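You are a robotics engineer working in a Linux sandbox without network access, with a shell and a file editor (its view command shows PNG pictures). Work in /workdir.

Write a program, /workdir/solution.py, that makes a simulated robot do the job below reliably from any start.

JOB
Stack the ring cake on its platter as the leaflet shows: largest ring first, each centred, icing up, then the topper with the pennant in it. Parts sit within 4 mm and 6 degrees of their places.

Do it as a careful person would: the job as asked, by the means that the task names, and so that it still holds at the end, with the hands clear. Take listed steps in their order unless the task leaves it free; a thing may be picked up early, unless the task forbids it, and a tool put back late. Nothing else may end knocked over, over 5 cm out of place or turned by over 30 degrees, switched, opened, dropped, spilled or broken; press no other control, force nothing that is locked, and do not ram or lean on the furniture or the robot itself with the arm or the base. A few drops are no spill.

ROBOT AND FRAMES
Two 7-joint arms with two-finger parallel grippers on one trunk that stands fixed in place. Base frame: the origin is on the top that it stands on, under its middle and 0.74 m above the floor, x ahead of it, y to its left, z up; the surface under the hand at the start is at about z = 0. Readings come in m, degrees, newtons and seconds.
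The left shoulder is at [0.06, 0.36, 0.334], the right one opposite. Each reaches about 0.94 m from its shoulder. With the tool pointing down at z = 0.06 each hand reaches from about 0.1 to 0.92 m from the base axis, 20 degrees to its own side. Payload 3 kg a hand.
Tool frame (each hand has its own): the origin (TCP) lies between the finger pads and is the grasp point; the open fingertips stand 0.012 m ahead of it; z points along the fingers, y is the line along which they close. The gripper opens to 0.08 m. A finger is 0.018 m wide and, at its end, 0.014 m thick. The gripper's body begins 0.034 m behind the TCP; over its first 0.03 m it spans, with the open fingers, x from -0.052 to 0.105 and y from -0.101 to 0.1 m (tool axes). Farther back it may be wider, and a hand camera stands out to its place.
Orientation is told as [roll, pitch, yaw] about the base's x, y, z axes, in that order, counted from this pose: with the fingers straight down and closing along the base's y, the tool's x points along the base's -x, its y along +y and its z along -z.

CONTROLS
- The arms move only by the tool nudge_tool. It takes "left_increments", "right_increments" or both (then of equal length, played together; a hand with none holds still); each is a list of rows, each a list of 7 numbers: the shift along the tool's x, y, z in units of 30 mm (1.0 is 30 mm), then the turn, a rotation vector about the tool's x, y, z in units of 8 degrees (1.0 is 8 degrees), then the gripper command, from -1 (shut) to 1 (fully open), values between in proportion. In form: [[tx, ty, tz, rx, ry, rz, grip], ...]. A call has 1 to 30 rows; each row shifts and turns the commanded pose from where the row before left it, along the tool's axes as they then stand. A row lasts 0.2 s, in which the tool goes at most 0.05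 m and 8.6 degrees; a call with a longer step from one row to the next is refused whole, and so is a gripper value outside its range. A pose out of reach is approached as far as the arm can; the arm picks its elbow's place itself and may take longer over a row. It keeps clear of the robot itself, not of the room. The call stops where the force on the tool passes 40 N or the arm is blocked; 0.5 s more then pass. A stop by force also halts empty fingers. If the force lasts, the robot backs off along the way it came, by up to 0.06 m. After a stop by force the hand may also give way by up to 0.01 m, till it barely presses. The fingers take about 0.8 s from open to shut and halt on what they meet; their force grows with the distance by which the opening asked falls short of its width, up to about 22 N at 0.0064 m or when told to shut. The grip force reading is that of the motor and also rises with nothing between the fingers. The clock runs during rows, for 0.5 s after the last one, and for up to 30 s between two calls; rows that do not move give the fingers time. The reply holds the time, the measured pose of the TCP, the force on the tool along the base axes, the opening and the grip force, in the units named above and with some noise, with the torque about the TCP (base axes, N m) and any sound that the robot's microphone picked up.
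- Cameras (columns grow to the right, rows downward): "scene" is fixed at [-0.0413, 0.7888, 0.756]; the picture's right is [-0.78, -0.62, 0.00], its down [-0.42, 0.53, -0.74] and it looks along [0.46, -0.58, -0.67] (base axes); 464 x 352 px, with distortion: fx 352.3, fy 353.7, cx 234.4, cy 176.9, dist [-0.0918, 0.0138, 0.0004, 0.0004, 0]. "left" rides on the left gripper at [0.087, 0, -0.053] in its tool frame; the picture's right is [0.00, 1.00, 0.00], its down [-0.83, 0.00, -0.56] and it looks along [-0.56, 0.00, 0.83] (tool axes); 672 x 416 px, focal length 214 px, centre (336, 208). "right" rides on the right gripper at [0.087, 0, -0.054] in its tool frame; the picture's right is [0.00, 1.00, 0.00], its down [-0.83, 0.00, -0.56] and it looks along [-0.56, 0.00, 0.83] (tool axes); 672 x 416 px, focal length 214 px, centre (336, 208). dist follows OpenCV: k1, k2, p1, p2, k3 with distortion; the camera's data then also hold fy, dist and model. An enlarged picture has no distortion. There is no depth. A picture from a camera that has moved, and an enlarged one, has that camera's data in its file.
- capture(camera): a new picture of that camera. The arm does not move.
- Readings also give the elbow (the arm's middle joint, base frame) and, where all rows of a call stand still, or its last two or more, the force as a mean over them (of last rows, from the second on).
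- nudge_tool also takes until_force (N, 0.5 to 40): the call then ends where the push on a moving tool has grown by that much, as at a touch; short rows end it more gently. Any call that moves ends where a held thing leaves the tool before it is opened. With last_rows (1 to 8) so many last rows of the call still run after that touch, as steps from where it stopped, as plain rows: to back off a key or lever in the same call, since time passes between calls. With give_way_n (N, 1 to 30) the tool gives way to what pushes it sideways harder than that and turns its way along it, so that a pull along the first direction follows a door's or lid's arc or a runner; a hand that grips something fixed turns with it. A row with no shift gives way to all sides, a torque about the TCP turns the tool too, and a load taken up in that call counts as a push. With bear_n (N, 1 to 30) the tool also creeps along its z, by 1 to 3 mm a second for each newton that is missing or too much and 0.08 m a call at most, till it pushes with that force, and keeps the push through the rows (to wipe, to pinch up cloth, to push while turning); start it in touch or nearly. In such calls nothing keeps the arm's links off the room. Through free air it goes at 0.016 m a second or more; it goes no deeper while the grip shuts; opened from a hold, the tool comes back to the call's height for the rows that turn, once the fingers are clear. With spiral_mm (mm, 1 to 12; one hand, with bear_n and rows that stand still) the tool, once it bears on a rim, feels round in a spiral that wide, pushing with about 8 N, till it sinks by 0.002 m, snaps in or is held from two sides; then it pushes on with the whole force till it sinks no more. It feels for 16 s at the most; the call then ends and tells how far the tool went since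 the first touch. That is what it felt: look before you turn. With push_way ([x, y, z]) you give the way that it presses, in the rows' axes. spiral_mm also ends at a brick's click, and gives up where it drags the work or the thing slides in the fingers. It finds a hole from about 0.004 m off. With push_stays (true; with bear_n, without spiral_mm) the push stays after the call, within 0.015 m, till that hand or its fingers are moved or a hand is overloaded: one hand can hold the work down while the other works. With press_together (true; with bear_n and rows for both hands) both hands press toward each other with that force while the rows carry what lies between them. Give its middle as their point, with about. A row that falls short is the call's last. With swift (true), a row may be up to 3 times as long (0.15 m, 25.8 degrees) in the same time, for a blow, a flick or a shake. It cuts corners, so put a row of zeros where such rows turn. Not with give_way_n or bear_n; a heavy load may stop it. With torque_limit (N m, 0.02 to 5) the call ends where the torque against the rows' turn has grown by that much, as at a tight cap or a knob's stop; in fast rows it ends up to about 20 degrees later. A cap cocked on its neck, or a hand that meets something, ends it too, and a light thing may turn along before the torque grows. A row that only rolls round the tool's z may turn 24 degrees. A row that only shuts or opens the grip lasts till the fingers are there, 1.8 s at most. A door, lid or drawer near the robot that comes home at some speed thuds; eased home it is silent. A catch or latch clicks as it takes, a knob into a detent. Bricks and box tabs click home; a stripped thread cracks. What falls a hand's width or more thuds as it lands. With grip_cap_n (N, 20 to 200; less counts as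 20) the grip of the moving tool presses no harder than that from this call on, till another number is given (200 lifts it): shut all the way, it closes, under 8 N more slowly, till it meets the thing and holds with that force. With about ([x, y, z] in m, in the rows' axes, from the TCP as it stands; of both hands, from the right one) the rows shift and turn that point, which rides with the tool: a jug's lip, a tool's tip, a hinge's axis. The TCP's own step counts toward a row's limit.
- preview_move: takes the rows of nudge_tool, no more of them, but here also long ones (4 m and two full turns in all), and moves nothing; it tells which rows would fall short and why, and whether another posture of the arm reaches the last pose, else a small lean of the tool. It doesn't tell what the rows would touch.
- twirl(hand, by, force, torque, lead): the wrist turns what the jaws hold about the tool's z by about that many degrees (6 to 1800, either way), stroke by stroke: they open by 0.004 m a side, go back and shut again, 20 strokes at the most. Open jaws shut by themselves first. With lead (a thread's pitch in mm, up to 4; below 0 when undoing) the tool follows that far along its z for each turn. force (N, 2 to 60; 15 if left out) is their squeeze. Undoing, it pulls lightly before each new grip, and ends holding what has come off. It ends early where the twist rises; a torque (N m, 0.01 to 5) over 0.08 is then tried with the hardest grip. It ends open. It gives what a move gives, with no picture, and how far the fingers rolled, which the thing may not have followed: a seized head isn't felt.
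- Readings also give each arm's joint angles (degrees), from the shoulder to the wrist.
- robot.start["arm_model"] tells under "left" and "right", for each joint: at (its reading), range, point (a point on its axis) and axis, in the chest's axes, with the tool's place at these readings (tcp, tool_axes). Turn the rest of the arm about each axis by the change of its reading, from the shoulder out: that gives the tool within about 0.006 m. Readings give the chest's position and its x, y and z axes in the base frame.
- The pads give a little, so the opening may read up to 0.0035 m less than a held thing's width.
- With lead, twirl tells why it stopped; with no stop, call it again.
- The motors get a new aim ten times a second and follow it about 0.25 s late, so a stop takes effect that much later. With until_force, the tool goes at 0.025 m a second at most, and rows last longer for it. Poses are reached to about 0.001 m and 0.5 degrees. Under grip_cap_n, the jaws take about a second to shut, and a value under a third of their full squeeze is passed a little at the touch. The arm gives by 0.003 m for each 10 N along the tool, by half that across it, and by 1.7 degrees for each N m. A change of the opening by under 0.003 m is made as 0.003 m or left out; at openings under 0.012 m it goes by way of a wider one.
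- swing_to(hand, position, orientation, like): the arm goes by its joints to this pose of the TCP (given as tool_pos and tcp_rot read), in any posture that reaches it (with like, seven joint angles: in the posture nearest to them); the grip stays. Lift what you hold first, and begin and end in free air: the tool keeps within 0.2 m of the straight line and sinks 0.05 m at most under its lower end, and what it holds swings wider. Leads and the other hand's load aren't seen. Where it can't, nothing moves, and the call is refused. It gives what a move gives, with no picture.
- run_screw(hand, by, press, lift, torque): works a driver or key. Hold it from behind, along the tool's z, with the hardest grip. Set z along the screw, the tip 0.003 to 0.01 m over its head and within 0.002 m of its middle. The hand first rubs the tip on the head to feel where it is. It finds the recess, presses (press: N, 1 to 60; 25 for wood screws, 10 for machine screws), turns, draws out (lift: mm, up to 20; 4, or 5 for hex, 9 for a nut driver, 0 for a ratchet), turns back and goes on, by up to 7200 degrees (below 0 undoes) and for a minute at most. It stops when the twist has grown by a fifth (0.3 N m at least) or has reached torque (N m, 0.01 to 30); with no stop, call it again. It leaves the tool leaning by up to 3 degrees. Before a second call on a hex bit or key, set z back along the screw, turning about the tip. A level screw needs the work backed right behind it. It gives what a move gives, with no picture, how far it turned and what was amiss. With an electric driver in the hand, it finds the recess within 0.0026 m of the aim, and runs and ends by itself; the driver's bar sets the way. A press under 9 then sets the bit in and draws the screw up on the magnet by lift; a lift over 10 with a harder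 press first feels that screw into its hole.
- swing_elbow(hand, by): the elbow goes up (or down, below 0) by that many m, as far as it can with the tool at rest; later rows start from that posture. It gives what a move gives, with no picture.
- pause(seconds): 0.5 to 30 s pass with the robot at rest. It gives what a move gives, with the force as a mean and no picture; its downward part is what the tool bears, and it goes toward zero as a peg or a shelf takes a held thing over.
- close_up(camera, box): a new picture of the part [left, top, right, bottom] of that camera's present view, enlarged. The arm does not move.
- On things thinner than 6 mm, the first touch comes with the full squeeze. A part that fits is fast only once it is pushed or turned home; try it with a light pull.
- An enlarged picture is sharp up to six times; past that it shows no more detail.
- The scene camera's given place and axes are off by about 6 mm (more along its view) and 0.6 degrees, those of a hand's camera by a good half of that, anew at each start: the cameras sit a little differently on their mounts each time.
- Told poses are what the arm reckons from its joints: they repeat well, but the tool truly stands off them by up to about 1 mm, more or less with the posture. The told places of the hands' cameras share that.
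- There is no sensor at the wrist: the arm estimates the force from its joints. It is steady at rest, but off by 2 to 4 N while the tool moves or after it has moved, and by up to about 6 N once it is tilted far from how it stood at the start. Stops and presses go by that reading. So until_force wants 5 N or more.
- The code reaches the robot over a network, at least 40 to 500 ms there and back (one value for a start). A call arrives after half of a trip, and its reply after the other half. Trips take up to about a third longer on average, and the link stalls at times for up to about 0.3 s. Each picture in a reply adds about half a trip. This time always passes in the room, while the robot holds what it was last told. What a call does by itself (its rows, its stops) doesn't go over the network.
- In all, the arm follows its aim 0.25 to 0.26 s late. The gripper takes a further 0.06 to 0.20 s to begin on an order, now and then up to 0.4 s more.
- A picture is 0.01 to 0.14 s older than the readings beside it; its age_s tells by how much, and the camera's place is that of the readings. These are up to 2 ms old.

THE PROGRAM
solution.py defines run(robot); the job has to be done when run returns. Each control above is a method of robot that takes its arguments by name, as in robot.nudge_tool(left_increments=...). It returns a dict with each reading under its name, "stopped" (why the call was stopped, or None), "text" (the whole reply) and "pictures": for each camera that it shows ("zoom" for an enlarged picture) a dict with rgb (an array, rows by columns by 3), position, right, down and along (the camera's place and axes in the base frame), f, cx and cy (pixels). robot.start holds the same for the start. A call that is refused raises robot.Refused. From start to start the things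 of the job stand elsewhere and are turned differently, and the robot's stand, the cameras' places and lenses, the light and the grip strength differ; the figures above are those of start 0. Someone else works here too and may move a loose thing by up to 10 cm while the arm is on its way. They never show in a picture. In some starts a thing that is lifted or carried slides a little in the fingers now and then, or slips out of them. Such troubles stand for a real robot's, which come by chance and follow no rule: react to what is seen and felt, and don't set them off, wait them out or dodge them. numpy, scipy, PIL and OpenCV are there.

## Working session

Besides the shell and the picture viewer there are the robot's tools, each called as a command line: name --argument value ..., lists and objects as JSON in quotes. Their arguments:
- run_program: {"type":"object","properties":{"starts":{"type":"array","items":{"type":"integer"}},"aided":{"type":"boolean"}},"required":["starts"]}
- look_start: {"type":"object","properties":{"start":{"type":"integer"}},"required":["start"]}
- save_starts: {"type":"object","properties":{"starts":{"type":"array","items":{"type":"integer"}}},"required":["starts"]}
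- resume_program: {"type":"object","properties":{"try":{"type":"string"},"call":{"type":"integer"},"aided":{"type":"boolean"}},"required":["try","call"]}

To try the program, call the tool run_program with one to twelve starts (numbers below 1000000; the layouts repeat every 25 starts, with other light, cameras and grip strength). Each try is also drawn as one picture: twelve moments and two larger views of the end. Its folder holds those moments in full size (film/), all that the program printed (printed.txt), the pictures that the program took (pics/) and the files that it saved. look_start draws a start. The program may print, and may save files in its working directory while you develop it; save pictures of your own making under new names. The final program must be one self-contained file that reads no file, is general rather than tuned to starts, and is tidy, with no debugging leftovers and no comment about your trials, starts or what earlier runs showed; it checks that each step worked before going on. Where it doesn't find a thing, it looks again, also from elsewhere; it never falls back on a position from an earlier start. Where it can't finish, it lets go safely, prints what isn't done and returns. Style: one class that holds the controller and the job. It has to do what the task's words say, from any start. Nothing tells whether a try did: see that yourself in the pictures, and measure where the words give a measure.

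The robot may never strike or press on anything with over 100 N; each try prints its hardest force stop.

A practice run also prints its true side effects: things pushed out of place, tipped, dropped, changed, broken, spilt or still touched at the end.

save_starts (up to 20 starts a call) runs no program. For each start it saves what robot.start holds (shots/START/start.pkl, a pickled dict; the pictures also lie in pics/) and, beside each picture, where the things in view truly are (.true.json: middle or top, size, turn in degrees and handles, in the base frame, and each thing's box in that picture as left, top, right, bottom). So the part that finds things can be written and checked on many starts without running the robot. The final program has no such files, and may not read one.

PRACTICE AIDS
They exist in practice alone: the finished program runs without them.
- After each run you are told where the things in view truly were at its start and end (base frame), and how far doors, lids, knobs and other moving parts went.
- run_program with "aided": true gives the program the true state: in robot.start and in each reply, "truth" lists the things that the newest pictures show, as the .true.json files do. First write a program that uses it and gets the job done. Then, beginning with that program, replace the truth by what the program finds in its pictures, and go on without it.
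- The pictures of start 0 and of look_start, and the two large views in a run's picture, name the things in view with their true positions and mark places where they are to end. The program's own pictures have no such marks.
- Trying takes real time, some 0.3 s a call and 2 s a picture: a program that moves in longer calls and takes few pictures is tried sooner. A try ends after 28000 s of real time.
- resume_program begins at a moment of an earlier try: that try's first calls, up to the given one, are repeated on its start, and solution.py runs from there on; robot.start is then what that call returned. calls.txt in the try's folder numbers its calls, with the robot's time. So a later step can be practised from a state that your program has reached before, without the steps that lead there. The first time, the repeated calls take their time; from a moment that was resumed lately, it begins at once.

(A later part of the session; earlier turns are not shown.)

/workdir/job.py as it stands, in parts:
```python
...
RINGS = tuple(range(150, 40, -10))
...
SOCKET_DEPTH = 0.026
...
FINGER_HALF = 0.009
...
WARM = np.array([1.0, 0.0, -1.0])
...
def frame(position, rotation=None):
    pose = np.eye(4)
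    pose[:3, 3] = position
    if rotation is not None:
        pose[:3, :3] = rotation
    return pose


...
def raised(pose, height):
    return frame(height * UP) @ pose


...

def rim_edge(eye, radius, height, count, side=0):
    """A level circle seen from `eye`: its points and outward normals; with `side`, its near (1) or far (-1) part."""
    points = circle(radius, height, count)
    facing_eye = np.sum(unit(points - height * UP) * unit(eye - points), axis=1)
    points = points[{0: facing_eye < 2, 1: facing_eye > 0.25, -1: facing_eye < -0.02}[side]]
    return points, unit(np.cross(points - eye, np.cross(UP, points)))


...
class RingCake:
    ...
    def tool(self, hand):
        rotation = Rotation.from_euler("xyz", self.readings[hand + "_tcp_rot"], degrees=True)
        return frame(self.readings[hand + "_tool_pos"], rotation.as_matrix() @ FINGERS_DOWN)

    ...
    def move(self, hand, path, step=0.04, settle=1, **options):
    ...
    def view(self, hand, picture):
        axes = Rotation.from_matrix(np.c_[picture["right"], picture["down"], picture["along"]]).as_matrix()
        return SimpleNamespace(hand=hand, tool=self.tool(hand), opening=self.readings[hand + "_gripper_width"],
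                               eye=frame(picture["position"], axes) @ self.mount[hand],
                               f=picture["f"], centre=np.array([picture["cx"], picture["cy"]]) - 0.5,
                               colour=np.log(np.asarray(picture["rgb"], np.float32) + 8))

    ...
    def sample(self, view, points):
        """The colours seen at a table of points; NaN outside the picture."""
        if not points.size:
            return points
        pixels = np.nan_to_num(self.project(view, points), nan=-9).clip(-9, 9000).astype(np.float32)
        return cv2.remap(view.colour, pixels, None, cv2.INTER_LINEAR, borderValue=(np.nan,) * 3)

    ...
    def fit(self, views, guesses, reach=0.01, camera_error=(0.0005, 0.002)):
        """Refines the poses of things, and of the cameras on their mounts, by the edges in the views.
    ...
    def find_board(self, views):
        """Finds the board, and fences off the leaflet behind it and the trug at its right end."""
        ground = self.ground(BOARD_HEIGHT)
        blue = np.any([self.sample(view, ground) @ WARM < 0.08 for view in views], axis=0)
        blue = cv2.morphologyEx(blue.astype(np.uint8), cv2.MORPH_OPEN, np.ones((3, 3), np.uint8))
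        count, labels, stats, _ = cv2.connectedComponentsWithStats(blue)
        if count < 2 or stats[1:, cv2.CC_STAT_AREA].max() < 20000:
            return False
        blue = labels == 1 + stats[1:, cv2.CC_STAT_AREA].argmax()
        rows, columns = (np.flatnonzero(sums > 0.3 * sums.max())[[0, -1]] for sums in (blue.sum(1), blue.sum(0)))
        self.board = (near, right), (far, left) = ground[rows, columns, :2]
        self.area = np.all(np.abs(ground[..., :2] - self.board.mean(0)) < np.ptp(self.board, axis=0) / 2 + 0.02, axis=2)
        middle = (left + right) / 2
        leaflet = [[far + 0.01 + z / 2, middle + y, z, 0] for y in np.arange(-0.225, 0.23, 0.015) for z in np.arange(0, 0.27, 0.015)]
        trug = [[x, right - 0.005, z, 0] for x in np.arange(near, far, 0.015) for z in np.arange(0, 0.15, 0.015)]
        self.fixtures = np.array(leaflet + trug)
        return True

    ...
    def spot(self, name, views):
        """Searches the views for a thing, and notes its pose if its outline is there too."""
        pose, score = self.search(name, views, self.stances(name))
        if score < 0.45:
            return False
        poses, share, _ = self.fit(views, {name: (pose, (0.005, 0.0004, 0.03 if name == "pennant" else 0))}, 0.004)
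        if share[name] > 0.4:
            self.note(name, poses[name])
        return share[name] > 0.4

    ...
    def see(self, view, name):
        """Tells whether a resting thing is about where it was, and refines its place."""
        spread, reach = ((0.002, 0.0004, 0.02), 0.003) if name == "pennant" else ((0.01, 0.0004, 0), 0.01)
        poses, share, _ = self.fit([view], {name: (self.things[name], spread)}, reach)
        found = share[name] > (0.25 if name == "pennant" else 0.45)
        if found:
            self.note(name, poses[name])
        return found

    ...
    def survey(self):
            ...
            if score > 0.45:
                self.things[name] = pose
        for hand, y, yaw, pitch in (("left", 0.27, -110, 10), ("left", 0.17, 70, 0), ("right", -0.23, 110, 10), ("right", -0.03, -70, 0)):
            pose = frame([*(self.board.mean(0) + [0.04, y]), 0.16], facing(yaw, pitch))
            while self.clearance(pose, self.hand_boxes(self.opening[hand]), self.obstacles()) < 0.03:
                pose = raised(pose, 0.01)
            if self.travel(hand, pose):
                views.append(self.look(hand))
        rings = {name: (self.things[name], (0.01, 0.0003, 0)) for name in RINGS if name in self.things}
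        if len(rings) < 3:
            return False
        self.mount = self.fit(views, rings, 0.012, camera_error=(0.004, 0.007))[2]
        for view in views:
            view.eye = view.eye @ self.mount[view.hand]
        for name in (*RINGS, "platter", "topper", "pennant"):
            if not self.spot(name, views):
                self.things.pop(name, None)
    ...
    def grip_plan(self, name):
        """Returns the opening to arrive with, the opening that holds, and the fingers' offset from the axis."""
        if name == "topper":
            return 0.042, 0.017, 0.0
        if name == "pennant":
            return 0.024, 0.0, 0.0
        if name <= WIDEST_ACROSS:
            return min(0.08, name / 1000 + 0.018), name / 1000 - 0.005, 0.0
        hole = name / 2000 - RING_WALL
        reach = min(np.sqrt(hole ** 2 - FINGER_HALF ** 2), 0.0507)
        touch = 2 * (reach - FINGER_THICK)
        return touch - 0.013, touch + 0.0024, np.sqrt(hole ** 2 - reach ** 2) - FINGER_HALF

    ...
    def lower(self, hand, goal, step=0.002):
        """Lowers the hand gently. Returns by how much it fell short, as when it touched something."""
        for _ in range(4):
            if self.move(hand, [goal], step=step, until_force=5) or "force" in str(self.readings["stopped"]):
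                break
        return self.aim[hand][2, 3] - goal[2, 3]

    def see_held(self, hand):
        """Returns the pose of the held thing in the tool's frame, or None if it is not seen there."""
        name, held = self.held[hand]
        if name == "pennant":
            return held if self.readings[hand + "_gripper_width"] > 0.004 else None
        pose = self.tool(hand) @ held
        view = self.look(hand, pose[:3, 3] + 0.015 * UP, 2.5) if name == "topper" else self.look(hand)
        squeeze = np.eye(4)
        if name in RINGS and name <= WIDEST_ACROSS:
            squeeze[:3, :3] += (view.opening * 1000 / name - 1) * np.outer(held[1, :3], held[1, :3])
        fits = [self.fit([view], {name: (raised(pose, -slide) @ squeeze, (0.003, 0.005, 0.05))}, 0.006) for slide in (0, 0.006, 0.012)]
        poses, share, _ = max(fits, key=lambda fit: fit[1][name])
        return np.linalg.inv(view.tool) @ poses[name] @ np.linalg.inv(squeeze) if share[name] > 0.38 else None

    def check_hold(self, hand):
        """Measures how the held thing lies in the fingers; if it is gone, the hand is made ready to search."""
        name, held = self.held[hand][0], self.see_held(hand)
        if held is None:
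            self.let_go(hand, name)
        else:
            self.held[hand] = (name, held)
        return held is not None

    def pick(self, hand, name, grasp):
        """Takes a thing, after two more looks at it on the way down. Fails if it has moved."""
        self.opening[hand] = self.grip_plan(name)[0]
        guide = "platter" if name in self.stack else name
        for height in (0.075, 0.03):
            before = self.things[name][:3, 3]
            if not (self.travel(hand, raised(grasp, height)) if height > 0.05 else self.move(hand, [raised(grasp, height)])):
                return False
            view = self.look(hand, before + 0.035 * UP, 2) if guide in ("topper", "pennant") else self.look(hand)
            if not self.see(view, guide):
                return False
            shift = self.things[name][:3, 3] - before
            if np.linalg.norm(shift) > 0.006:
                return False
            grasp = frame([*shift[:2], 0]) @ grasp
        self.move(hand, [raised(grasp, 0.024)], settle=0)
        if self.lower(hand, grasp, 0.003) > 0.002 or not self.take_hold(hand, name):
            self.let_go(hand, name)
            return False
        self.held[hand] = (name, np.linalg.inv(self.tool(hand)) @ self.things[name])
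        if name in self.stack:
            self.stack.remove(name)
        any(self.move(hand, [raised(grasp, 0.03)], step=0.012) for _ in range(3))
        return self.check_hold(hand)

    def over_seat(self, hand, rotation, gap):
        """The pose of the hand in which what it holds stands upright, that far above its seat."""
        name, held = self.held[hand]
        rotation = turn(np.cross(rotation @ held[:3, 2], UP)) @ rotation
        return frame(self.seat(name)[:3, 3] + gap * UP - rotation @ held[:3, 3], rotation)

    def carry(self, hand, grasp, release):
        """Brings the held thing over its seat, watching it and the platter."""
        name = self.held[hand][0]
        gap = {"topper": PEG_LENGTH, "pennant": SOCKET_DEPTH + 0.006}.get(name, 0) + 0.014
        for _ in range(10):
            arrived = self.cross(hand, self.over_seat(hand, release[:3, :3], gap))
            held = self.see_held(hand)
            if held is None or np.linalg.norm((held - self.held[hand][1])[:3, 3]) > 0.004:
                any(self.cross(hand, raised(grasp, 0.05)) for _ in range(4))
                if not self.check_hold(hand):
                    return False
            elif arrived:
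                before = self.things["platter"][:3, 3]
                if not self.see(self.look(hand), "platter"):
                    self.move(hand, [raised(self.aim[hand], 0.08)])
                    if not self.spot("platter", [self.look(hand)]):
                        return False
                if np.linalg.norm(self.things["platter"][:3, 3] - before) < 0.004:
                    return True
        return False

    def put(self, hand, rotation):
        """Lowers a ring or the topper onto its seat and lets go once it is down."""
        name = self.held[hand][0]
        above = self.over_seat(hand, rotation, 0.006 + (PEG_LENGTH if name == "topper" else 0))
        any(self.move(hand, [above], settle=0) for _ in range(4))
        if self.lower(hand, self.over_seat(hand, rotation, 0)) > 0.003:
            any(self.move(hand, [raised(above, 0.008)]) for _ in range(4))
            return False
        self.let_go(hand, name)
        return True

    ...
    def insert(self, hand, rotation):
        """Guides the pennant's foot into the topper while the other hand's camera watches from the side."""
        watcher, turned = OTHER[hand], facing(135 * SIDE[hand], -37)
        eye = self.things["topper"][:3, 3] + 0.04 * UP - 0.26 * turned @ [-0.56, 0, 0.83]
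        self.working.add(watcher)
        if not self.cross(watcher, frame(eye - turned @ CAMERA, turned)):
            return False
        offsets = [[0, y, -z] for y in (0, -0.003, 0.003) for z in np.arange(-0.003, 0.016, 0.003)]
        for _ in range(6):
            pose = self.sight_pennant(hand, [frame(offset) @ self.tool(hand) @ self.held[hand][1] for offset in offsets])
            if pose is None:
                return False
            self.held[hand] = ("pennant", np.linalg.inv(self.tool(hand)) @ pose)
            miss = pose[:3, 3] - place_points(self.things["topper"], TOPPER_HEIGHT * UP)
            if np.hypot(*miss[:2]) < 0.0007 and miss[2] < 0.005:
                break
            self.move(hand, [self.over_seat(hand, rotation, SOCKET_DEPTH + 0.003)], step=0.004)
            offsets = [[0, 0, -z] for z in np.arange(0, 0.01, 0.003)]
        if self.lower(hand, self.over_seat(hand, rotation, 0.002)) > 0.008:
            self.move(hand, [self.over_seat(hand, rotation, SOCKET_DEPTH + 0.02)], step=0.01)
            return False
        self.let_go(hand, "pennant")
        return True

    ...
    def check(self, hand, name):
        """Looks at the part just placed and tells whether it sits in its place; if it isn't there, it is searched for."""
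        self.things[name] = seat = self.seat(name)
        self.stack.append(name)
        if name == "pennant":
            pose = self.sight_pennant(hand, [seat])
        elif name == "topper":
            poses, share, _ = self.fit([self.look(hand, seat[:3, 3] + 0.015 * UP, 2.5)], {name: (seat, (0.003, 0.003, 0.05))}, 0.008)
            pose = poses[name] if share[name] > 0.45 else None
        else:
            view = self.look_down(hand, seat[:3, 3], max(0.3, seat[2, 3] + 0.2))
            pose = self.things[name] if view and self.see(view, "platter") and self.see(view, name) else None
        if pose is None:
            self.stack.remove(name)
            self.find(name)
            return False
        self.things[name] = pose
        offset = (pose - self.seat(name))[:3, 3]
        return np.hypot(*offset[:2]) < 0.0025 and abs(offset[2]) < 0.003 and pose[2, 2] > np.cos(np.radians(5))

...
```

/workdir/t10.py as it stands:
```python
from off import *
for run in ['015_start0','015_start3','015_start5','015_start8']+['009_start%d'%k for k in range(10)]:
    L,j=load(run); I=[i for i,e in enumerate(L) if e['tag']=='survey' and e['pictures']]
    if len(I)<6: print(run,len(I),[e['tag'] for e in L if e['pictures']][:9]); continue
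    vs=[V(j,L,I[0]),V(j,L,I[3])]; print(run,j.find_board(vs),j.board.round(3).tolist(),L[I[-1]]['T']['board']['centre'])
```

```bash
cd /workdir && python3 - <<'E'
s=open('job.py').read()
a=s.index('        blue = np.any([self.sample'); b=s.index('        self.board = (near')
s=s[:a]+'''        warmth = np.nan_to_num(np.fmin.reduce([self.sample(view, ground) @ WARM for view in views]), nan=1)
        level = np.percentile(warmth, 15)
        rows = longest_run((warmth < level + 0.12).mean(1) > 0.12)
        columns = longest_run((warmth[rows[0]:rows[1] + 1] < level + 0.35).mean(0) > 0.15)
        if level > 0 or np.ptp(rows) < 120 or np.ptp(columns) < 350:
            return False
'''+s[b:]
s=s.replace('''def rim_edge(''','''def longest_run(flags):
    """The first and last index of the longest stretch of true values."""
    changes = np.flatnonzero(np.diff(np.r_[0, flags, 0, 1, 0].astype(int))).reshape(-1, 2)
    return changes[np.diff(changes).argmax()] - [0, 1]


def rim_edge(''')
s=s.replace("np.sqrt(hole ** 2 - reach ** 2) - FINGER_HALF","1.05 * (np.sqrt(hole ** 2 - reach ** 2) - FINGER_HALF)")
s=s.replace("(0.005, 0.0004, 0.03 if","(0.005, 0, 0.03 if").replace('((0.002, 0.0004, 0.02), 0.003) if name == "pennant" else ((0.01, 0.0004, 0), 0.01)','((0.002, 0, 0.02), 0.003) if name == "pennant" else ((0.01, 0, 0), 0.01)')
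s=s.replace("(0.01, 0.0003, 0)) for name in RINGS","(0.01, 0.0002, 0)) for name in RINGS")
a=s.index('        fits = [self.fit([view], {name: (raised(pose, -slide)'); b=s.index('    def check_hold')
s=s[:a]+'''        fits = [self.fit([view], {name: (raised(pose, -slide) @ squeeze, (0.002, give, 0.03))}, 0.005)
                for slide, give in ((0, 0), (0.005, 0.003), (0.011, 0.003))]
        shares = np.array([fit[1][name] for fit in fits])
        best = np.argmax(shares + [0.08, 0, 0])
        seen = np.linalg.inv(view.tool) @ fits[best][0][name] @ np.linalg.inv(squeeze)
        if shares[best] < 0.33:
            return None
        return seen if shares[best] > 0.75 or np.linalg.norm((seen - held)[:3, 3]) > 0.003 else held

'''+s[b:]
s=s.replace('''        self.held[hand] = (name, np.linalg.inv(self.tool(hand)) @ self.things[name])
''','''        self.held[hand] = (name, np.linalg.inv(self.tool(hand)) @ self.things[name])
        self.held[hand][1][1, 3] = 0  # the fingers centre what they hold
''')
s=s.replace("np.linalg.norm((held - self.held[hand][1])[:3, 3]) > 0.004","np.linalg.norm((held - self.held[hand][1])[:3, 3]) > 0.003")
s=s.replace("if self.lower(hand, self.over_seat(hand, rotation, 0)) > 0.003:","if self.lower(hand, self.over_seat(hand, rotation, 0.0012)) > 0.002:")
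s=s.replace("return np.hypot(*offset[:2]) < 0.0025 and","return np.hypot(*offset[:2]) < 0.003 and")
s=s.replace('''            self.move(hand, [self.over_seat(hand, rotation, SOCKET_DEPTH + 0.003)], step=0.004)
            offsets = [[0, 0, -z] for z in np.arange(0, 0.01, 0.003)]
        if self.lower(hand, self.over_seat(hand, rotation, 0.002)) > 0.008:
''','''            lag = (self.aim[hand] - self.tool(hand))[:3, 3] * [1, 1, 0] * (miss[2] < 0.005)
            self.move(hand, [frame(lag) @ self.over_seat(hand, rotation, SOCKET_DEPTH + gap) for gap in (0.01, 0.003)], step=0.003)
            offsets = [[0, 0, -z] for z in np.arange(0, 0.01, 0.003)]
        if self.lower(hand, raised(self.aim[hand], 0.002 - SOCKET_DEPTH - miss[2])) > 0.008:
''').replace('''        for _ in range(6):
            pose = self.sight_pennant''','''        for attempt in range(6):
            pose = self.sight_pennant''').replace("if np.hypot(*miss[:2]) < 0.0007 and miss[2] < 0.005:\n                break","if miss[2] < 0.005 and np.hypot(*miss[:2]) < 0.0006 + 0.0002 * attempt:\n                break")
s=s.replace('''            offsets = [[0, 0, -z] for z in np.arange(0, 0.01, 0.003)]
''','''            offsets = [[0, 0, -z] for z in np.arange(0, 0.01, 0.003)]
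        else:
            return False
''')
open('job.py','w').write(s)
E
python3 t10.py
```

```text
015_start0 True [[0.19, -0.29], [0.52, 0.59]] [0.36, 0.145, 0.013]
015_start3 True [[0.194, -0.35], [0.52, 0.524]] [0.36, 0.095, 0.013]
015_start5 True [[0.196, -0.296], [0.526, 0.584]] [0.36, 0.145, 0.013]
015_start8 True [[0.196, -0.298], [0.524, 0.582]] [0.36, 0.145, 0.013]
009_start0 True [[0.19, -0.29], [0.52, 0.59]] [0.36, 0.145, 0.013]
009_start1 True [[0.196, -0.288], [0.53, 0.59]] [0.36, 0.145, 0.013]
009_start2 True [[0.192, -0.296], [0.524, 0.588]] [0.36, 0.145, 0.013]
009_start3 True [[0.194, -0.35], [0.52, 0.524]] [0.36, 0.095, 0.013]
009_start4 True [[0.194, -0.342], [0.52, 0.536]] [0.36, 0.095, 0.013]
009_start5 True [[0.196, -0.296], [0.528, 0.584]] [0.36, 0.145, 0.013]
009_start6 True [[0.2, -0.29], [0.518, 0.582]] [0.36, 0.145, 0.013]
009_start7 True [[0.192, -0.292], [0.524, 0.592]] [0.36, 0.145, 0.013]
009_start8 True [[0.196, -0.298], [0.526, 0.582]] [0.36, 0.145, 0.013]
009_start9 True [[0.196, -0.338], [0.526, 0.536]] [0.36, 0.095, 0.013]
```

run_program --starts '[6,7,9,10,11,12,13,14]' --aided true

```text
start 6: the program ran to its end; ended at 507 s after 335 calls; force stops 0; side effects: none; picture: runs/017_start6/film.png
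truly, at the start (base frame, m): almond cake ring middle [0.44, -0.205, 0.012], turned -90.0 degrees; almond cake ring middle [0.445, -0.025, 0.012], turned -90.0 degrees; almond cake ring middle [0.45, 0.495, 0.012], turned -90.0 degrees; almond cake ring middle [0.285, 0.055, 0.012], turned -90.0 degrees; almond cake ring middle [0.31, 0.435, 0.012], turned -90.0 degrees; almond cake ring middle [0.295, -0.09, 0.012], turned -90.0 degrees; almond cake ring middle [0.47, 0.12, 0.012], turned -90.0 degrees; almond cake ring middle [0.465, 0.36, 0.012], turned -90.0 degrees; almond cake ring middle [0.33, 0.548, 0.012], turned -90.0 degrees; almond cake ring middle [0.44, -0.205, 0.012], turned -90.0 degrees; striped cake topper middle [0.485, 0.275, 0.029], turned -90.0 degrees; cake pennant middle [0.485, 0.19, 0.046], turned -90.0 degrees; ring cake leaflet middle [0.635, 0.153, 0.133], turned -90.0 degrees; cake platter middle [0.3, 0.25, 0.015], turned -90.0 degrees; pastry board middle [0.36, 0.145, 0.013], turned -90.0 degrees; yellow t-shirt middle [0.356, -0.375, 0.045], its own corners (two of the hem, then the upper outer ends) [[0.354, -0.438, 0.007], [0.351, -0.386, 0.006], [0.452, -0.319, 0.006], [0.273, -0.424, 0.006]], the middle of its top edge [0.38, -0.322, 0.021], 16% lying open
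truly, at the end (base frame, m): almond cake ring middle [0.3, 0.251, 0.032], turned 10.0 degrees; almond cake ring middle [0.3, 0.251, 0.045], turned -60.0 degrees; almond cake ring middle [0.3, 0.25, 0.058], turned -130.0 degrees; almond cake ring middle [0.3, 0.251, 0.071], turned -80.0 degrees; almond cake ring middle [0.3, 0.249, 0.084], turned -130.0 degrees; almond cake ring middle [0.3, 0.251, 0.097], turned -70.0 degrees; almond cake ring middle [0.3, 0.251, 0.11], turned -60.0 degrees; almond cake ring middle [0.301, 0.251, 0.123], turned -70.0 degrees; almond cake ring middle [0.3, 0.249, 0.136], turned -110.0 degrees; almond cake ring middle [0.3, 0.248, 0.149], turned -150.0 degrees; almond cake ring middle [0.3, 0.251, 0.162], turned -21.0 degrees; striped cake topper middle [0.3, 0.251, 0.178], turned -79.0 degrees; cake pennant middle [0.3, 0.231, 0.215], turned -89.0 degrees

start 7: the program ran to its end; ended at 833 s after 557 calls; force stops 0; side effects: none; picture: runs/017_start7/film.png
truly, at the start (base frame, m): almond cake ring middle [0.44, -0.205, 0.012], turned -90.0 degrees; almond cake ring middle [0.445, -0.025, 0.012], turned -90.0 degrees; almond cake ring middle [0.511, 0.494, 0.012], turned -79.0 degrees; almond cake ring middle [0.285, 0.055, 0.012], turned -90.0 degrees; almond cake ring middle [0.31, 0.435, 0.012], turned -90.0 degrees; almond cake ring middle [0.295, -0.09, 0.012], turned -90.0 degrees; almond cake ring middle [0.271, -0.213, 0.012], turned -117.0 degrees; almond cake ring middle [0.47, 0.12, 0.012], turned -90.0 degrees; almond cake ring middle [0.46, 0.348, 0.012], turned -172.0 degrees; almond cake ring middle [0.338, 0.576, 0.012], turned -93.0 degrees; almond cake ring middle [0.44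, -0.205, 0.012], turned -90.0 degrees; striped cake topper middle [0.485, 0.275, 0.029], turned -90.0 degrees; cake pennant middle [0.485, 0.19, 0.046], turned -90.0 degrees; ring cake leaflet middle [0.63, 0.145, 0.133], turned -90.0 degrees; pastry board middle [0.36, 0.145, 0.013], turned -90.0 degrees; cake platter middle [0.3, 0.25, 0.015], turned -90.0 degrees
truly, at the end (base frame, m): almond cake ring middle [0.301, 0.251, 0.032], turned 19.0 degrees; almond cake ring middle [0.3, 0.25, 0.045], turned -60.0 degrees; almond cake ring middle [0.3, 0.249, 0.058], turned -120.0 degrees; almond cake ring middle [0.3, 0.251, 0.071], turned -80.0 degrees; almond cake ring middle [0.301, 0.249, 0.084], turned -130.0 degrees; almond cake ring middle [0.3, 0.251, 0.097], turned -70.0 degrees; almond cake ring middle [0.3, 0.251, 0.11], turned -87.0 degrees; almond cake ring middle [0.301, 0.251, 0.123], turned -77.0 degrees; almond cake ring middle [0.301, 0.249, 0.136], turned 169.0 degrees; almond cake ring middle [0.3, 0.249, 0.149], turned -153.0 degrees; almond cake ring middle [0.301, 0.251, 0.162], turned -65.0 degrees; striped cake topper middle [0.409, 0.304, 0.02], turned 105.0 degrees; cake pennant middle [0.485, 0.19, 0.046], turned -90.0 degrees

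start 9: the program ran to its end; ended at 475 s after 355 calls; force stops 0; side effects: none; picture: runs/017_start9/film.png
truly, at the start (base frame, m): almond cake ring middle [0.44, -0.255, 0.012], turned -90.0 degrees; almond cake ring middle [0.445, -0.075, 0.012], turned -90.0 degrees; almond cake ring middle [0.51, 0.436, 0.012], turned 178.0 degrees; almond cake ring middle [0.285, 0.005, 0.012], turned -90.0 degrees; almond cake ring middle [0.31, 0.385, 0.012], turned -90.0 degrees; almond cake ring middle [0.295, -0.14, 0.012], turned -90.0 degrees; almond cake ring middle [0.29, -0.275, 0.012], turned -90.0 degrees; almond cake ring middle [0.47, 0.07, 0.012], turned -90.0 degrees; almond cake ring middle [0.465, 0.31, 0.012], turned -90.0 degrees; almond cake ring middle [0.33, 0.498, 0.012], turned -90.0 degrees; almond cake ring middle [0.44, -0.255, 0.012], turned -90.0 degrees; striped cake topper middle [0.485, 0.225, 0.029], turned -90.0 degrees; cake pennant middle [0.485, 0.14, 0.046], turned -90.0 degrees; ring cake leaflet middle [0.63, 0.095, 0.133], turned -90.0 degrees; cake platter middle [0.3, 0.2, 0.015], turned -90.0 degrees; pastry board middle [0.36, 0.095, 0.013], turned -90.0 degrees
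truly, at the end (base frame, m): almond cake ring middle [0.3, 0.2, 0.032], turned -30.0 degrees; almond cake ring middle [0.3, 0.201, 0.045], turned -60.0 degrees; almond cake ring middle [0.3, 0.2, 0.058], turned 128.0 degrees; almond cake ring middle [0.3, 0.201, 0.071], turned -80.0 degrees; almond cake ring middle [0.302, 0.199, 0.084], turned -130.0 degrees; almond cake ring middle [0.298, 0.201, 0.097], turned -70.0 degrees; almond cake ring middle [0.299, 0.201, 0.11], turned -60.0 degrees; almond cake ring middle [0.3, 0.201, 0.123], turned -70.0 degrees; almond cake ring middle [0.31, 0.19, 0.136], turned -119.0 degrees; almond cake ring middle [0.299, 0.199, 0.149], turned -149.0 degrees; almond cake ring middle [0.3, 0.2, 0.162], turned -10.0 degrees; striped cake topper middle [0.3, 0.201, 0.178], turned -80.0 degrees; cake pennant middle [0.3, 0.181, 0.215], turned -90.0 degrees

start 10: the program ran to its end; ended at 456 s after 344 calls; force stops 0; side effects: none; picture: runs/017_start10/film.png
truly, at the start (base frame, m): almond cake ring middle [0.44, -0.205, 0.012], turned -90.0 degrees; almond cake ring middle [0.445, -0.025, 0.012], turned -90.0 degrees; almond cake ring middle [0.45, 0.495, 0.012], turned -90.0 degrees; almond cake ring middle [0.285, 0.055, 0.012], turned -90.0 degrees; almond cake ring middle [0.31, 0.435, 0.012], turned -90.0 degrees; almond cake ring middle [0.295, -0.09, 0.012], turned -90.0 degrees; almond cake ring middle [0.281, -0.207, 0.012], turned -75.0 degrees; almond cake ring middle [0.47, 0.12, 0.012], turned -90.0 degrees; almond cake ring middle [0.465, 0.36, 0.012], turned -90.0 degrees; almond cake ring middle [0.33, 0.548, 0.012], turned -90.0 degrees; almond cake ring middle [0.44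, -0.205, 0.012], turned -90.0 degrees; striped cake topper middle [0.485, 0.275, 0.029], turned -90.0 degrees; cake pennant middle [0.485, 0.19, 0.046], turned -90.0 degrees; ring cake leaflet middle [0.63, 0.145, 0.133], turned -90.0 degrees; cake platter middle [0.3, 0.25, 0.015], turned -90.0 degrees; pastry board middle [0.36, 0.145, 0.013], turned -90.0 degrees
truly, at the end (base frame, m): almond cake ring middle [0.301, 0.251, 0.032], turned 20.0 degrees; almond cake ring middle [0.301, 0.251, 0.045], turned -60.0 degrees; almond cake ring middle [0.301, 0.249, 0.058], turned -130.0 degrees; almond cake ring middle [0.3, 0.251, 0.071], turned -80.0 degrees; almond cake ring middle [0.301, 0.249, 0.084], turned -121.0 degrees; almond cake ring middle [0.299, 0.251, 0.097], turned -70.0 degrees; almond cake ring middle [0.3, 0.251, 0.11], turned -45.0 degrees; almond cake ring middle [0.302, 0.251, 0.123], turned -70.0 degrees; almond cake ring middle [0.3, 0.249, 0.136], turned -110.0 degrees; almond cake ring middle [0.301, 0.249, 0.149], turned -150.0 degrees; almond cake ring middle [0.301, 0.251, 0.162], turned -10.0 degrees; striped cake topper middle [0.301, 0.251, 0.178], turned -79.0 degrees; cake pennant middle [0.3, 0.23, 0.215], turned -92.0 degrees

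start 11: the program ran to its end; ended at 552 s after 343 calls; force stops 0; side effects: none; picture: runs/017_start11/film.png
truly, at the start (base frame, m): almond cake ring middle [0.44, -0.255, 0.012], turned -90.0 degrees; almond cake ring middle [0.445, -0.075, 0.012], turned -90.0 degrees; almond cake ring middle [0.45, 0.445, 0.012], turned -90.0 degrees; almond cake ring middle [0.285, 0.005, 0.012], turned -90.0 degrees; almond cake ring middle [0.31, 0.385, 0.012], turned -90.0 degrees; almond cake ring middle [0.295, -0.14, 0.012], turned -90.0 degrees; almond cake ring middle [0.29, -0.275, 0.012], turned -90.0 degrees; almond cake ring middle [0.47, 0.07, 0.012], turned -90.0 degrees; almond cake ring middle [0.465, 0.31, 0.012], turned -90.0 degrees; almond cake ring middle [0.33, 0.498, 0.012], turned -90.0 degrees; almond cake ring middle [0.44, -0.255, 0.012], turned -90.0 degrees; striped cake topper middle [0.485, 0.225, 0.029], turned -90.0 degrees; cake pennant middle [0.485, 0.14, 0.046], turned -90.0 degrees; ring cake leaflet middle [0.63, 0.095, 0.133], turned -90.0 degrees; cake platter middle [0.3, 0.2, 0.015], turned -90.0 degrees; pastry board middle [0.36, 0.095, 0.013], turned -90.0 degrees
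truly, at the end (base frame, m): almond cake ring middle [0.299, 0.2, 0.032], turned -30.0 degrees; almond cake ring middle [0.3, 0.201, 0.045], turned -60.0 degrees; almond cake ring middle [0.3, 0.199, 0.058], turned -140.0 degrees; almond cake ring middle [0.299, 0.201, 0.071], turned -80.0 degrees; almond cake ring middle [0.3, 0.2, 0.084], turned -130.0 degrees; almond cake ring middle [0.299, 0.201, 0.097], turned -70.0 degrees; almond cake ring middle [0.299, 0.2, 0.11], turned -60.0 degrees; almond cake ring middle [0.3, 0.201, 0.123], turned -70.0 degrees; almond cake ring middle [0.3, 0.199, 0.136], turned -120.0 degrees; almond cake ring middle [0.3, 0.199, 0.149], turned -150.0 degrees; almond cake ring middle [0.299, 0.201, 0.162], turned -41.0 degrees; striped cake topper middle [0.3, 0.202, 0.178], turned -73.0 degrees; cake pennant middle [0.3, 0.182, 0.215], turned -90.0 degrees

start 12: the program ran to its end; ended at 533 s after 368 calls; force stops 0; side effects: none; picture: runs/017_start12/film.png
truly, at the start (base frame, m): almond cake ring middle [0.44, -0.205, 0.012], turned -90.0 degrees; almond cake ring middle [0.445, -0.025, 0.012], turned -90.0 degrees; almond cake ring middle [0.45, 0.495, 0.012], turned -90.0 degrees; almond cake ring middle [0.285, 0.055, 0.012], turned -90.0 degrees; almond cake ring middle [0.31, 0.435, 0.012], turned -90.0 degrees; almond cake ring middle [0.295, -0.09, 0.012], turned -90.0 degrees; almond cake ring middle [0.29, -0.225, 0.012], turned -90.0 degrees; almond cake ring middle [0.47, 0.12, 0.012], turned -90.0 degrees; almond cake ring middle [0.465, 0.36, 0.012], turned -90.0 degrees; almond cake ring middle [0.311, 0.574, 0.012], turned 35.0 degrees; almond cake ring middle [0.44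, -0.205, 0.012], turned -90.0 degrees; striped cake topper middle [0.485, 0.275, 0.029], turned -90.0 degrees; cake pennant middle [0.485, 0.19, 0.046], turned -90.0 degrees; ring cake leaflet middle [0.63, 0.145, 0.133], turned -90.0 degrees; pastry board middle [0.36, 0.145, 0.013], turned -90.0 degrees; cake platter middle [0.3, 0.25, 0.015], turned -90.0 degrees
truly, at the end (base frame, m): almond cake ring middle [0.314, 0.263, 0.032], turned 10.0 degrees; almond cake ring middle [0.317, 0.265, 0.045], turned -59.0 degrees; almond cake ring middle [0.32, 0.266, 0.058], turned -139.0 degrees; almond cake ring middle [0.321, 0.269, 0.071], turned -80.0 degrees; almond cake ring middle [0.389, 0.314, 0.06], turned -53.0 degrees; almond cake ring middle [0.437, 0.358, 0.012], turned -48.0 degrees; almond cake ring middle [0.481, 0.398, 0.021], turned -93.0 degrees; almond cake ring middle [0.556, 0.473, 0.009], turned -21.0 degrees; almond cake ring middle [0.703, 0.596, 0.007], turned 131.0 degrees; almond cake ring middle [0.068, 0.221, 0.007], turned 173.0 degrees; almond cake ring middle [0.44, -0.205, 0.012], turned -90.0 degrees; striped cake topper middle [0.485, 0.275, 0.029], turned -90.0 degrees; cake pennant middle [0.485, 0.19, 0.046], turned -90.0 degrees

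start 13: the program ran to its end; ended at 527 s after 343 calls; force stops 0; side effects: none; picture: runs/017_start13/film.png
truly, at the start (base frame, m): almond cake ring middle [0.44, -0.205, 0.012], turned -90.0 degrees; almond cake ring middle [0.445, -0.025, 0.012], turned -90.0 degrees; almond cake ring middle [0.45, 0.495, 0.012], turned -90.0 degrees; almond cake ring middle [0.285, 0.055, 0.012], turned -90.0 degrees; almond cake ring middle [0.31, 0.435, 0.012], turned -90.0 degrees; almond cake ring middle [0.295, -0.09, 0.012], turned -90.0 degrees; almond cake ring middle [0.29, -0.225, 0.012], turned -90.0 degrees; almond cake ring middle [0.47, 0.12, 0.012], turned -90.0 degrees; almond cake ring middle [0.465, 0.36, 0.012], turned -90.0 degrees; almond cake ring middle [0.324, 0.582, 0.012], turned -152.0 degrees; almond cake ring middle [0.44, -0.205, 0.012], turned -90.0 degrees; striped cake topper middle [0.485, 0.275, 0.029], turned -90.0 degrees; cake pennant middle [0.485, 0.19, 0.046], turned -90.0 degrees; ring cake leaflet middle [0.63, 0.145, 0.133], turned -90.0 degrees; cake platter middle [0.3, 0.25, 0.015], turned -90.0 degrees; pastry board middle [0.36, 0.145, 0.013], turned -90.0 degrees
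truly, at the end (base frame, m): almond cake ring middle [0.3, 0.249, 0.032], turned 20.0 degrees; almond cake ring middle [0.3, 0.25, 0.045], turned -57.0 degrees; almond cake ring middle [0.3, 0.25, 0.058], turned -130.0 degrees; almond cake ring middle [0.3, 0.251, 0.071], turned -80.0 degrees; almond cake ring middle [0.3, 0.25, 0.084], turned -130.0 degrees; almond cake ring middle [0.299, 0.25, 0.097], turned -70.0 degrees; almond cake ring middle [0.299, 0.25, 0.11], turned -60.0 degrees; almond cake ring middle [0.301, 0.25, 0.123], turned -70.0 degrees; almond cake ring middle [0.3, 0.25, 0.136], turned -110.0 degrees; almond cake ring middle [0.3, 0.251, 0.149], turned 149.0 degrees; almond cake ring middle [0.301, 0.25, 0.162], turned -10.0 degrees; striped cake topper middle [0.301, 0.25, 0.178], turned -73.0 degrees; cake pennant middle [0.301, 0.23, 0.215], turned -91.0 degrees

start 14: the program ran to its end; ended at 889 s after 481 calls; force stops 0; side effects: none; picture: runs/017_start14/film.png
truly, at the start (base frame, m): almond cake ring middle [0.44, -0.205, 0.012], turned -90.0 degrees; almond cake ring middle [0.445, -0.025, 0.012], turned -90.0 degrees; almond cake ring middle [0.483, 0.487, 0.012], turned -97.0 degrees; almond cake ring middle [0.285, 0.055, 0.012], turned -90.0 degrees; almond cake ring middle [0.31, 0.435, 0.012], turned -90.0 degrees; almond cake ring middle [0.295, -0.09, 0.012], turned -90.0 degrees; almond cake ring middle [0.29, -0.225, 0.012], turned -90.0 degrees; almond cake ring middle [0.47, 0.12, 0.012], turned -90.0 degrees; almond cake ring middle [0.465, 0.36, 0.012], turned -90.0 degrees; almond cake ring middle [0.33, 0.548, 0.012], turned -90.0 degrees; almond cake ring middle [0.44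, -0.205, 0.012], turned -90.0 degrees; striped cake topper middle [0.485, 0.275, 0.029], turned -90.0 degrees; cake pennant middle [0.485, 0.19, 0.046], turned -90.0 degrees; ring cake leaflet middle [0.634, 0.15, 0.133], turned -90.0 degrees; yellow t-shirt middle [0.356, -0.375, 0.045], its own corners (two of the hem, then the upper outer ends) [[0.354, -0.438, 0.007], [0.351, -0.386, 0.006], [0.452, -0.319, 0.006], [0.273, -0.424, 0.006]], the middle of its top edge [0.38, -0.322, 0.021], 16% lying open; washing trug middle [0.36, -0.377, 0.035], turned -90.0 degrees
truly, at the end (base frame, m): almond cake ring middle [0.3, 0.251, 0.032], turned 20.0 degrees; almond cake ring middle [0.3, 0.251, 0.045], turned -60.0 degrees; almond cake ring middle [0.3, 0.249, 0.058], turned -136.0 degrees; almond cake ring middle [0.3, 0.251, 0.071], turned -80.0 degrees; almond cake ring middle [0.301, 0.249, 0.084], turned -130.0 degrees; almond cake ring middle [0.299, 0.252, 0.097], turned -70.0 degrees; almond cake ring middle [0.3, 0.251, 0.11], turned -110.0 degrees; almond cake ring middle [0.301, 0.252, 0.123], turned -70.0 degrees; almond cake ring middle [0.301, 0.25, 0.136], turned -110.0 degrees; almond cake ring middle [0.301, 0.249, 0.149], turned -150.0 degrees; almond cake ring middle [0.3, 0.252, 0.162], turned -65.0 degrees; striped cake topper middle [0.3, 0.252, 0.178], turned -79.0 degrees; cake pennant middle [0.301, 0.232, 0.215], turned -87.0 degrees
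```

```bash
cd /workdir && cat > rep.sh <<'E'
for d in runs/$1_start*; do echo "== $d"; grep -E "FAIL|LOST|MOVED|SHORT|SPOT|REFUSED|Not in|cake is|Error|thud|would|blocked|None$" $d/out.txt | cut -c1-${2:-150} | head -${3:-14}; grep -E "^   held" $d/out.txt | awk '$4=="d"{split($5,a,","); if (a[3]<-2.5||a[1]*a[1]+a[2]*a[2]>6) print}' | cut -c1-100; grep "^   check" $d/out.txt | sed -E 's/.*check ([a-z0-9]+) .*true (-?[0-9]+)\.[0-9],(-?[0-9]+)\.[0-9],.*/\1:\2,\3/' | tr '\n' ' '; echo; done
E
bash rep.sh 017
```

```text
== runs/017_start10
   MOVED 110 [0.31, 0.435, 0.012] [0.357, 0.406, 0.012] tilt 0 nudge_tool 189.7 L [0.3132, 0.4354, 0.0511] R [0.19, -0.7101, 0.3541]
   see 110 0.03 -47.2,29.1,-0.4 FAIL
   SPOT 110 True {110: np.float64(1.0)} 0.3,0.0,-0.4 {'name': 'almond cake ring', 'centre': [0.357, 0.406, 0.012], 'size': [0.11, 0.11, 0.013], 'yaw':
The cake is stacked, with topper and pennant.
150:1,1 140:1,1 130:1,-1 120:0,1 110:1,-1 100:-1,1 90:0,1 80:2,1 70:0,-1 60:1,-1 50:1,1 topper:1,1 pennant:0,-1 
== runs/017_start11
   MOVED 140 [0.445, -0.075, 0.012] [0.433, -0.095, 0.012] tilt 0 nudge_tool 108.1 L [0.19, 0.7102, 0.3536] R [0.4366, -0.0749, 0.0936]
   MOVED 140 [0.433, -0.095, 0.012] [0.42, -0.117, 0.012] tilt 0 capture 108.1 L [0.19, 0.7102, 0.3536] R [0.4366, -0.0749, 0.0936]
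   see 140 0.05 24.4,41.8,-0.4 FAIL
   SPOT 140 True {140: np.float64(0.9946236559139785)} 0.4,0.6,-0.4 {'name': 'almond cake ring', 'centre': [0.42, -0.117, 0.012], 'size': [0.14, 0.14,
The cake is stacked, with topper and pennant.
150:-1,0 140:0,1 130:0,-1 120:-1,1 110:0,0 100:-1,1 90:-1,0 80:0,1 70:0,-1 60:0,-1 50:-1,1 topper:0,2 pennant:0,0 
== runs/017_start12
   MOVED 150 [0.3, 0.251, 0.032] [0.314, 0.263, 0.032] tilt 0 nudge_tool 352.8 L [0.3015, 0.2483, 0.1588] R [0.1897, -0.7097, 0.354]
   MOVED 140 [0.299, 0.251, 0.045] [0.317, 0.265, 0.045] tilt 0 nudge_tool 352.8 L [0.3015, 0.2483, 0.1588] R [0.1897, -0.7097, 0.354]
   MOVED 130 [0.3, 0.249, 0.057] [0.32, 0.266, 0.058] tilt 0 nudge_tool 352.8 L [0.3015, 0.2483, 0.1588] R [0.1897, -0.7097, 0.354]
   MOVED 120 [0.299, 0.251, 0.07] [0.321, 0.269, 0.071] tilt 0 nudge_tool 352.8 L [0.3015, 0.2483, 0.1588] R [0.1897, -0.7097, 0.354]
   MOVED 110 [0.3, 0.249, 0.083] [0.387, 0.32, 0.06] tilt 92 nudge_tool 352.8 L [0.3015, 0.2483, 0.1588] R [0.1897, -0.7097, 0.354]
   MOVED 100 [0.299, 0.251, 0.096] [0.437, 0.358, 0.012] tilt 0 nudge_tool 352.8 L [0.3015, 0.2483, 0.1588] R [0.1897, -0.7097, 0.354]
   MOVED 90 [0.3, 0.25, 0.109] [0.481, 0.398, 0.021] tilt 13 nudge_tool 352.8 L [0.3015, 0.2483, 0.1588] R [0.1897, -0.7097, 0.354]
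   MOVED 80 [0.3, 0.252, 0.122] [0.556, 0.473, 0.009] tilt 4 nudge_tool 352.8 L [0.3015, 0.2483, 0.1588] R [0.1897, -0.7097, 0.354]
   MOVED 70 [0.3, 0.249, 0.135] [0.703, 0.596, 0.007] tilt 0 nudge_tool 352.8 L [0.3015, 0.2483, 0.1588] R [0.1897, -0.7097, 0.354]
   ! 352.8 nudge_tool None thud 
   see 60 0.19 232.4,29.3,141.6 FAIL
   SPOT 60 False {60: np.float64(0.3645833333333333)} 232.4,29.3,141.6 {'name': 'almond cake ring', 'centre': [0.068, 0.221, 0.007], 'size': [0.06, 0.
   SPOT 60 True {60: np.float64(0.40625)} 402.9,193.1,4.6 {'name': 'almond cake ring', 'centre': [0.068, 0.221, 0.007], 'size': [0.06, 0.06, 0.013], '
   check 60 FAIL 170.5,163.8,-137.0 true -232.0,-29.0,-24.6 0 372.3
150:0,1 140:-1,1 130:0,-1 120:-1,1 110:0,-1 100:-1,1 90:0,0 80:0,2 70:0,-1 60:-232,-29 
== runs/017_start13
   MOVED 140 [0.445, -0.025, 0.012] [0.426, -0.091, 0.012] tilt 0 nudge_tool 106.0 L [0.1901, 0.71, 0.3539] R [0.4396, -0.032, 0.0485]
   see 140 0.04 19.2,64.4,-0.4 FAIL
   SPOT 140 True {140: np.float64(1.0)} 0.6,-0.4,-0.4 {'name': 'almond cake ring', 'centre': [0.426, -0.091, 0.012], 'size': [0.14, 0.14, 0.013], 'yaw
The cake is stacked, with topper and pennant.
150:0,-1 140:0,0 130:0,0 120:0,1 110:0,0 100:-1,0 90:-1,0 80:1,0 70:0,0 60:0,1 50:1,-1 topper:1,0 pennant:1,-1 
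== runs/017_start14
   held 50 0.27 LOST {'name': 'almond cake ring', 'centre': [0.44, -0.204, 0.012], 'size': [0.05, 0.05, 0.013], 'yaw': -93.0, 'tilt': 0, 'foot_top_z':
   held 50 0.22 LOST {'name': 'almond cake ring', 'centre': [0.44, -0.204, 0.012], 'size': [0.05, 0.05, 0.013], 'yaw': -93.0, 'tilt': 0, 'foot_top_z':
   held 50 0.21 LOST {'name': 'almond cake ring', 'centre': [0.44, -0.204, 0.012], 'size': [0.05, 0.05, 0.013], 'yaw': -93.0, 'tilt': 0, 'foot_top_z':
   held 50 0.27 LOST {'name': 'almond cake ring', 'centre': [0.44, -0.204, 0.012], 'size': [0.05, 0.05, 0.013], 'yaw': -93.0, 'tilt': 0, 'foot_top_z':
   held 50 0.28 LOST {'name': 'almond cake ring', 'centre': [0.44, -0.204, 0.012], 'size': [0.05, 0.05, 0.013], 'yaw': -93.0, 'tilt': 0, 'foot_top_z':
   held 50 0.23 LOST {'name': 'almond cake ring', 'centre': [0.44, -0.204, 0.012], 'size': [0.05, 0.05, 0.013], 'yaw': -93.0, 'tilt': 0, 'foot_top_z':
   held 50 0.29 LOST {'name': 'almond cake ring', 'centre': [0.44, -0.204, 0.012], 'size': [0.05, 0.05, 0.013], 'yaw': -93.0, 'tilt': 0, 'foot_top_z':
   held 50 0.26 LOST {'name': 'almond cake ring', 'centre': [0.44, -0.204, 0.012], 'size': [0.05, 0.05, 0.013], 'yaw': -93.0, 'tilt': 0, 'foot_top_z':
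   held 50 0.31 LOST {'name': 'almond cake ring', 'centre': [0.44, -0.204, 0.012], 'size': [0.05, 0.05, 0.013], 'yaw': -93.0, 'tilt': 0, 'foot_top_z':
   held 50 0.24 LOST {'name': 'almond cake ring', 'centre': [0.44, -0.204, 0.012], 'size': [0.05, 0.05, 0.013], 'yaw': -93.0, 'tilt': 0, 'foot_top_z':
   held 50 0.25 LOST {'name': 'almond cake ring', 'centre': [0.44, -0.204, 0.012], 'size': [0.05, 0.05, 0.013], 'yaw': -93.0, 'tilt': 0, 'foot_top_z':
   held 50 0.27 LOST {'name': 'almond cake ring', 'centre': [0.44, -0.204, 0.012], 'size': [0.05, 0.05, 0.013], 'yaw': -93.0, 'tilt': 0, 'foot_top_z':
   held 50 0.19 LOST {'name': 'almond cake ring', 'centre': [0.44, -0.204, 0.012], 'size': [0.05, 0.05, 0.013], 'yaw': -93.0, 'tilt': 0, 'foot_top_z':
   held 50 0.25 LOST {'name': 'almond cake ring', 'centre': [0.44, -0.204, 0.012], 'size': [0.05, 0.05, 0.013], 'yaw': -93.0, 'tilt': 0, 'foot_top_z':
   held 50 0.96 d -1.9,-0.5,-24.4 err -2.9,-0.1,4.6 tilt 0.2/0 0.0449 0.0
   held 50 0.34 d -0.6,-1.7,-12.8 err -141.2,451.3,150.5 tilt 0.5/0 0.0449 0.1
   held 50 0.85 d -1.6,0.1,-16.7 err -4.0,-0.8,7.8 tilt 0.2/0 0.0449 0.1
   held 50 0.34 d -1.8,-0.9,-12.4 err -142.4,452.1,151.2 tilt 0.1/0 0.0449 0.2
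150:0,1 140:0,1 130:0,-1 120:0,1 110:1,-1 100:-1,1 90:0,1 80:1,2 70:1,0 60:1,-1 50:0,2 topper:0,2 pennant:1,0 
== runs/017_start6
The cake is stacked, with topper and pennant.
150:0,1 140:0,1 130:0,0 120:0,1 110:0,-1 100:0,1 90:0,1 80:1,1 70:0,-1 60:0,-2 50:0,1 topper:0,1 pennant:0,-0 
== runs/017_start7
   MOVED 80 [0.47, 0.12, 0.012] [0.406, 0.116, 0.012] tilt 0 nudge_tool 299.7 L [0.1899, 0.7097, 0.354] R [0.4697, 0.1198, 0.049]
   MOVED 80 [0.406, 0.116, 0.012] [0.398, 0.115, 0.012] tilt 0 capture 299.7 L [0.1899, 0.7097, 0.354] R [0.4697, 0.1198, 0.049]
   see 80 0.07 71.7,5.3,-0.4 FAIL
   MOVED 80 [0.398, 0.115, 0.012] [0.387, 0.115, 0.012] tilt 0 nudge_tool 301.8 L [0.1899, 0.7097, 0.354] R [0.4687, 0.12, 0.3207]
   SPOT 80 True {80: np.float64(1.0)} 0.8,0.1,-0.4 {'name': 'almond cake ring', 'centre': [0.387, 0.115, 0.012], 'size': [0.08, 0.08, 0.013], 'yaw': -
   grip 0.065 0.0655 0.6 FAIL
   SPOT 70 True {70: np.float64(1.0)} 0.4,-0.4,-0.4 {'name': 'almond cake ring', 'centre': [0.46, 0.348, 0.012], 'size': [0.07, 0.07, 0.013], 'yaw': -
   held 50 0.12 LOST {'name': 'almond cake ring', 'centre': [0.44, -0.205, 0.012], 'size': [0.05, 0.05, 0.013], 'yaw': -95.0, 'tilt': 0, 'foot_top_z':
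   SPOT 50 True {50: np.float64(1.0)} 0.3,0.0,-0.4 {'name': 'almond cake ring', 'centre': [0.44, -0.205, 0.012], 'size': [0.05, 0.05, 0.013], 'yaw': -
   held topper 0.15 LOST {'name': 'striped cake topper', 'centre': [0.409, 0.305, 0.02], 'size': [0.032, 0.032, 0.041], 'yaw': 105.0, 'tilt': 99, 'foo
   held topper 0.13 LOST {'name': 'striped cake topper', 'centre': [0.409, 0.304, 0.02], 'size': [0.032, 0.032, 0.041], 'yaw': 105.0, 'tilt': 99, 'foo
   held topper 0.13 LOST {'name': 'striped cake topper', 'centre': [0.409, 0.304, 0.02], 'size': [0.032, 0.032, 0.041], 'yaw': 105.0, 'tilt': 99, 'foo
   held topper 0.13 LOST {'name': 'striped cake topper', 'centre': [0.409, 0.304, 0.02], 'size': [0.032, 0.032, 0.041], 'yaw': 105.0, 'tilt': 99, 'foo
   held topper 0.13 LOST {'name': 'striped cake topper', 'centre': [0.409, 0.304, 0.02], 'size': [0.032, 0.032, 0.041], 'yaw': 105.0, 'tilt': 99, 'foo
   held 50 0.96 d -0.3,0.0,-6.0 err -1.2,-0.8,4.7 tilt 1.8/1 0.0396 12.2
   held 50 0.61 d 0.6,0.2,-6.6 err -0.1,-0.0,1.7 tilt 0.6/2 0.0452 0.9
   held 50 0.99 d 0.0,0.1,-6.2 err -0.7,-0.4,3.5 tilt 2.1/6 0.0452 0.8
   held topper 0.42 d -0.1,-1.3,-6.6 err 75.5,-30.7,50.3 tilt 0.9/99 0.0167 0.0
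150:1,1 140:0,0 130:0,-1 120:0,1 110:1,-1 100:0,1 90:0,1 80:1,1 70:1,-1 60:0,-1 50:1,1 
== runs/017_start9
   MOVED 70 [0.3, 0.199, 0.136] [0.31, 0.19, 0.136] tilt 0 nudge_tool 347.8 L [0.3018, 0.1976, 0.159] R [0.1897, -0.7098, 0.3544]
   check 60 FAIL 8.6,-8.6,0.0 true 9.0,-9.0,117.4 0 352.9
The cake is stacked, with topper and pennant.
150:0,0 140:0,1 130:0,0 120:0,1 110:2,-1 100:-2,1 90:-1,1 80:0,1 70:0,-1 60:9,-9 60:-1,-1 50:0,0 topper:0,1 pennant:0,-0 
```

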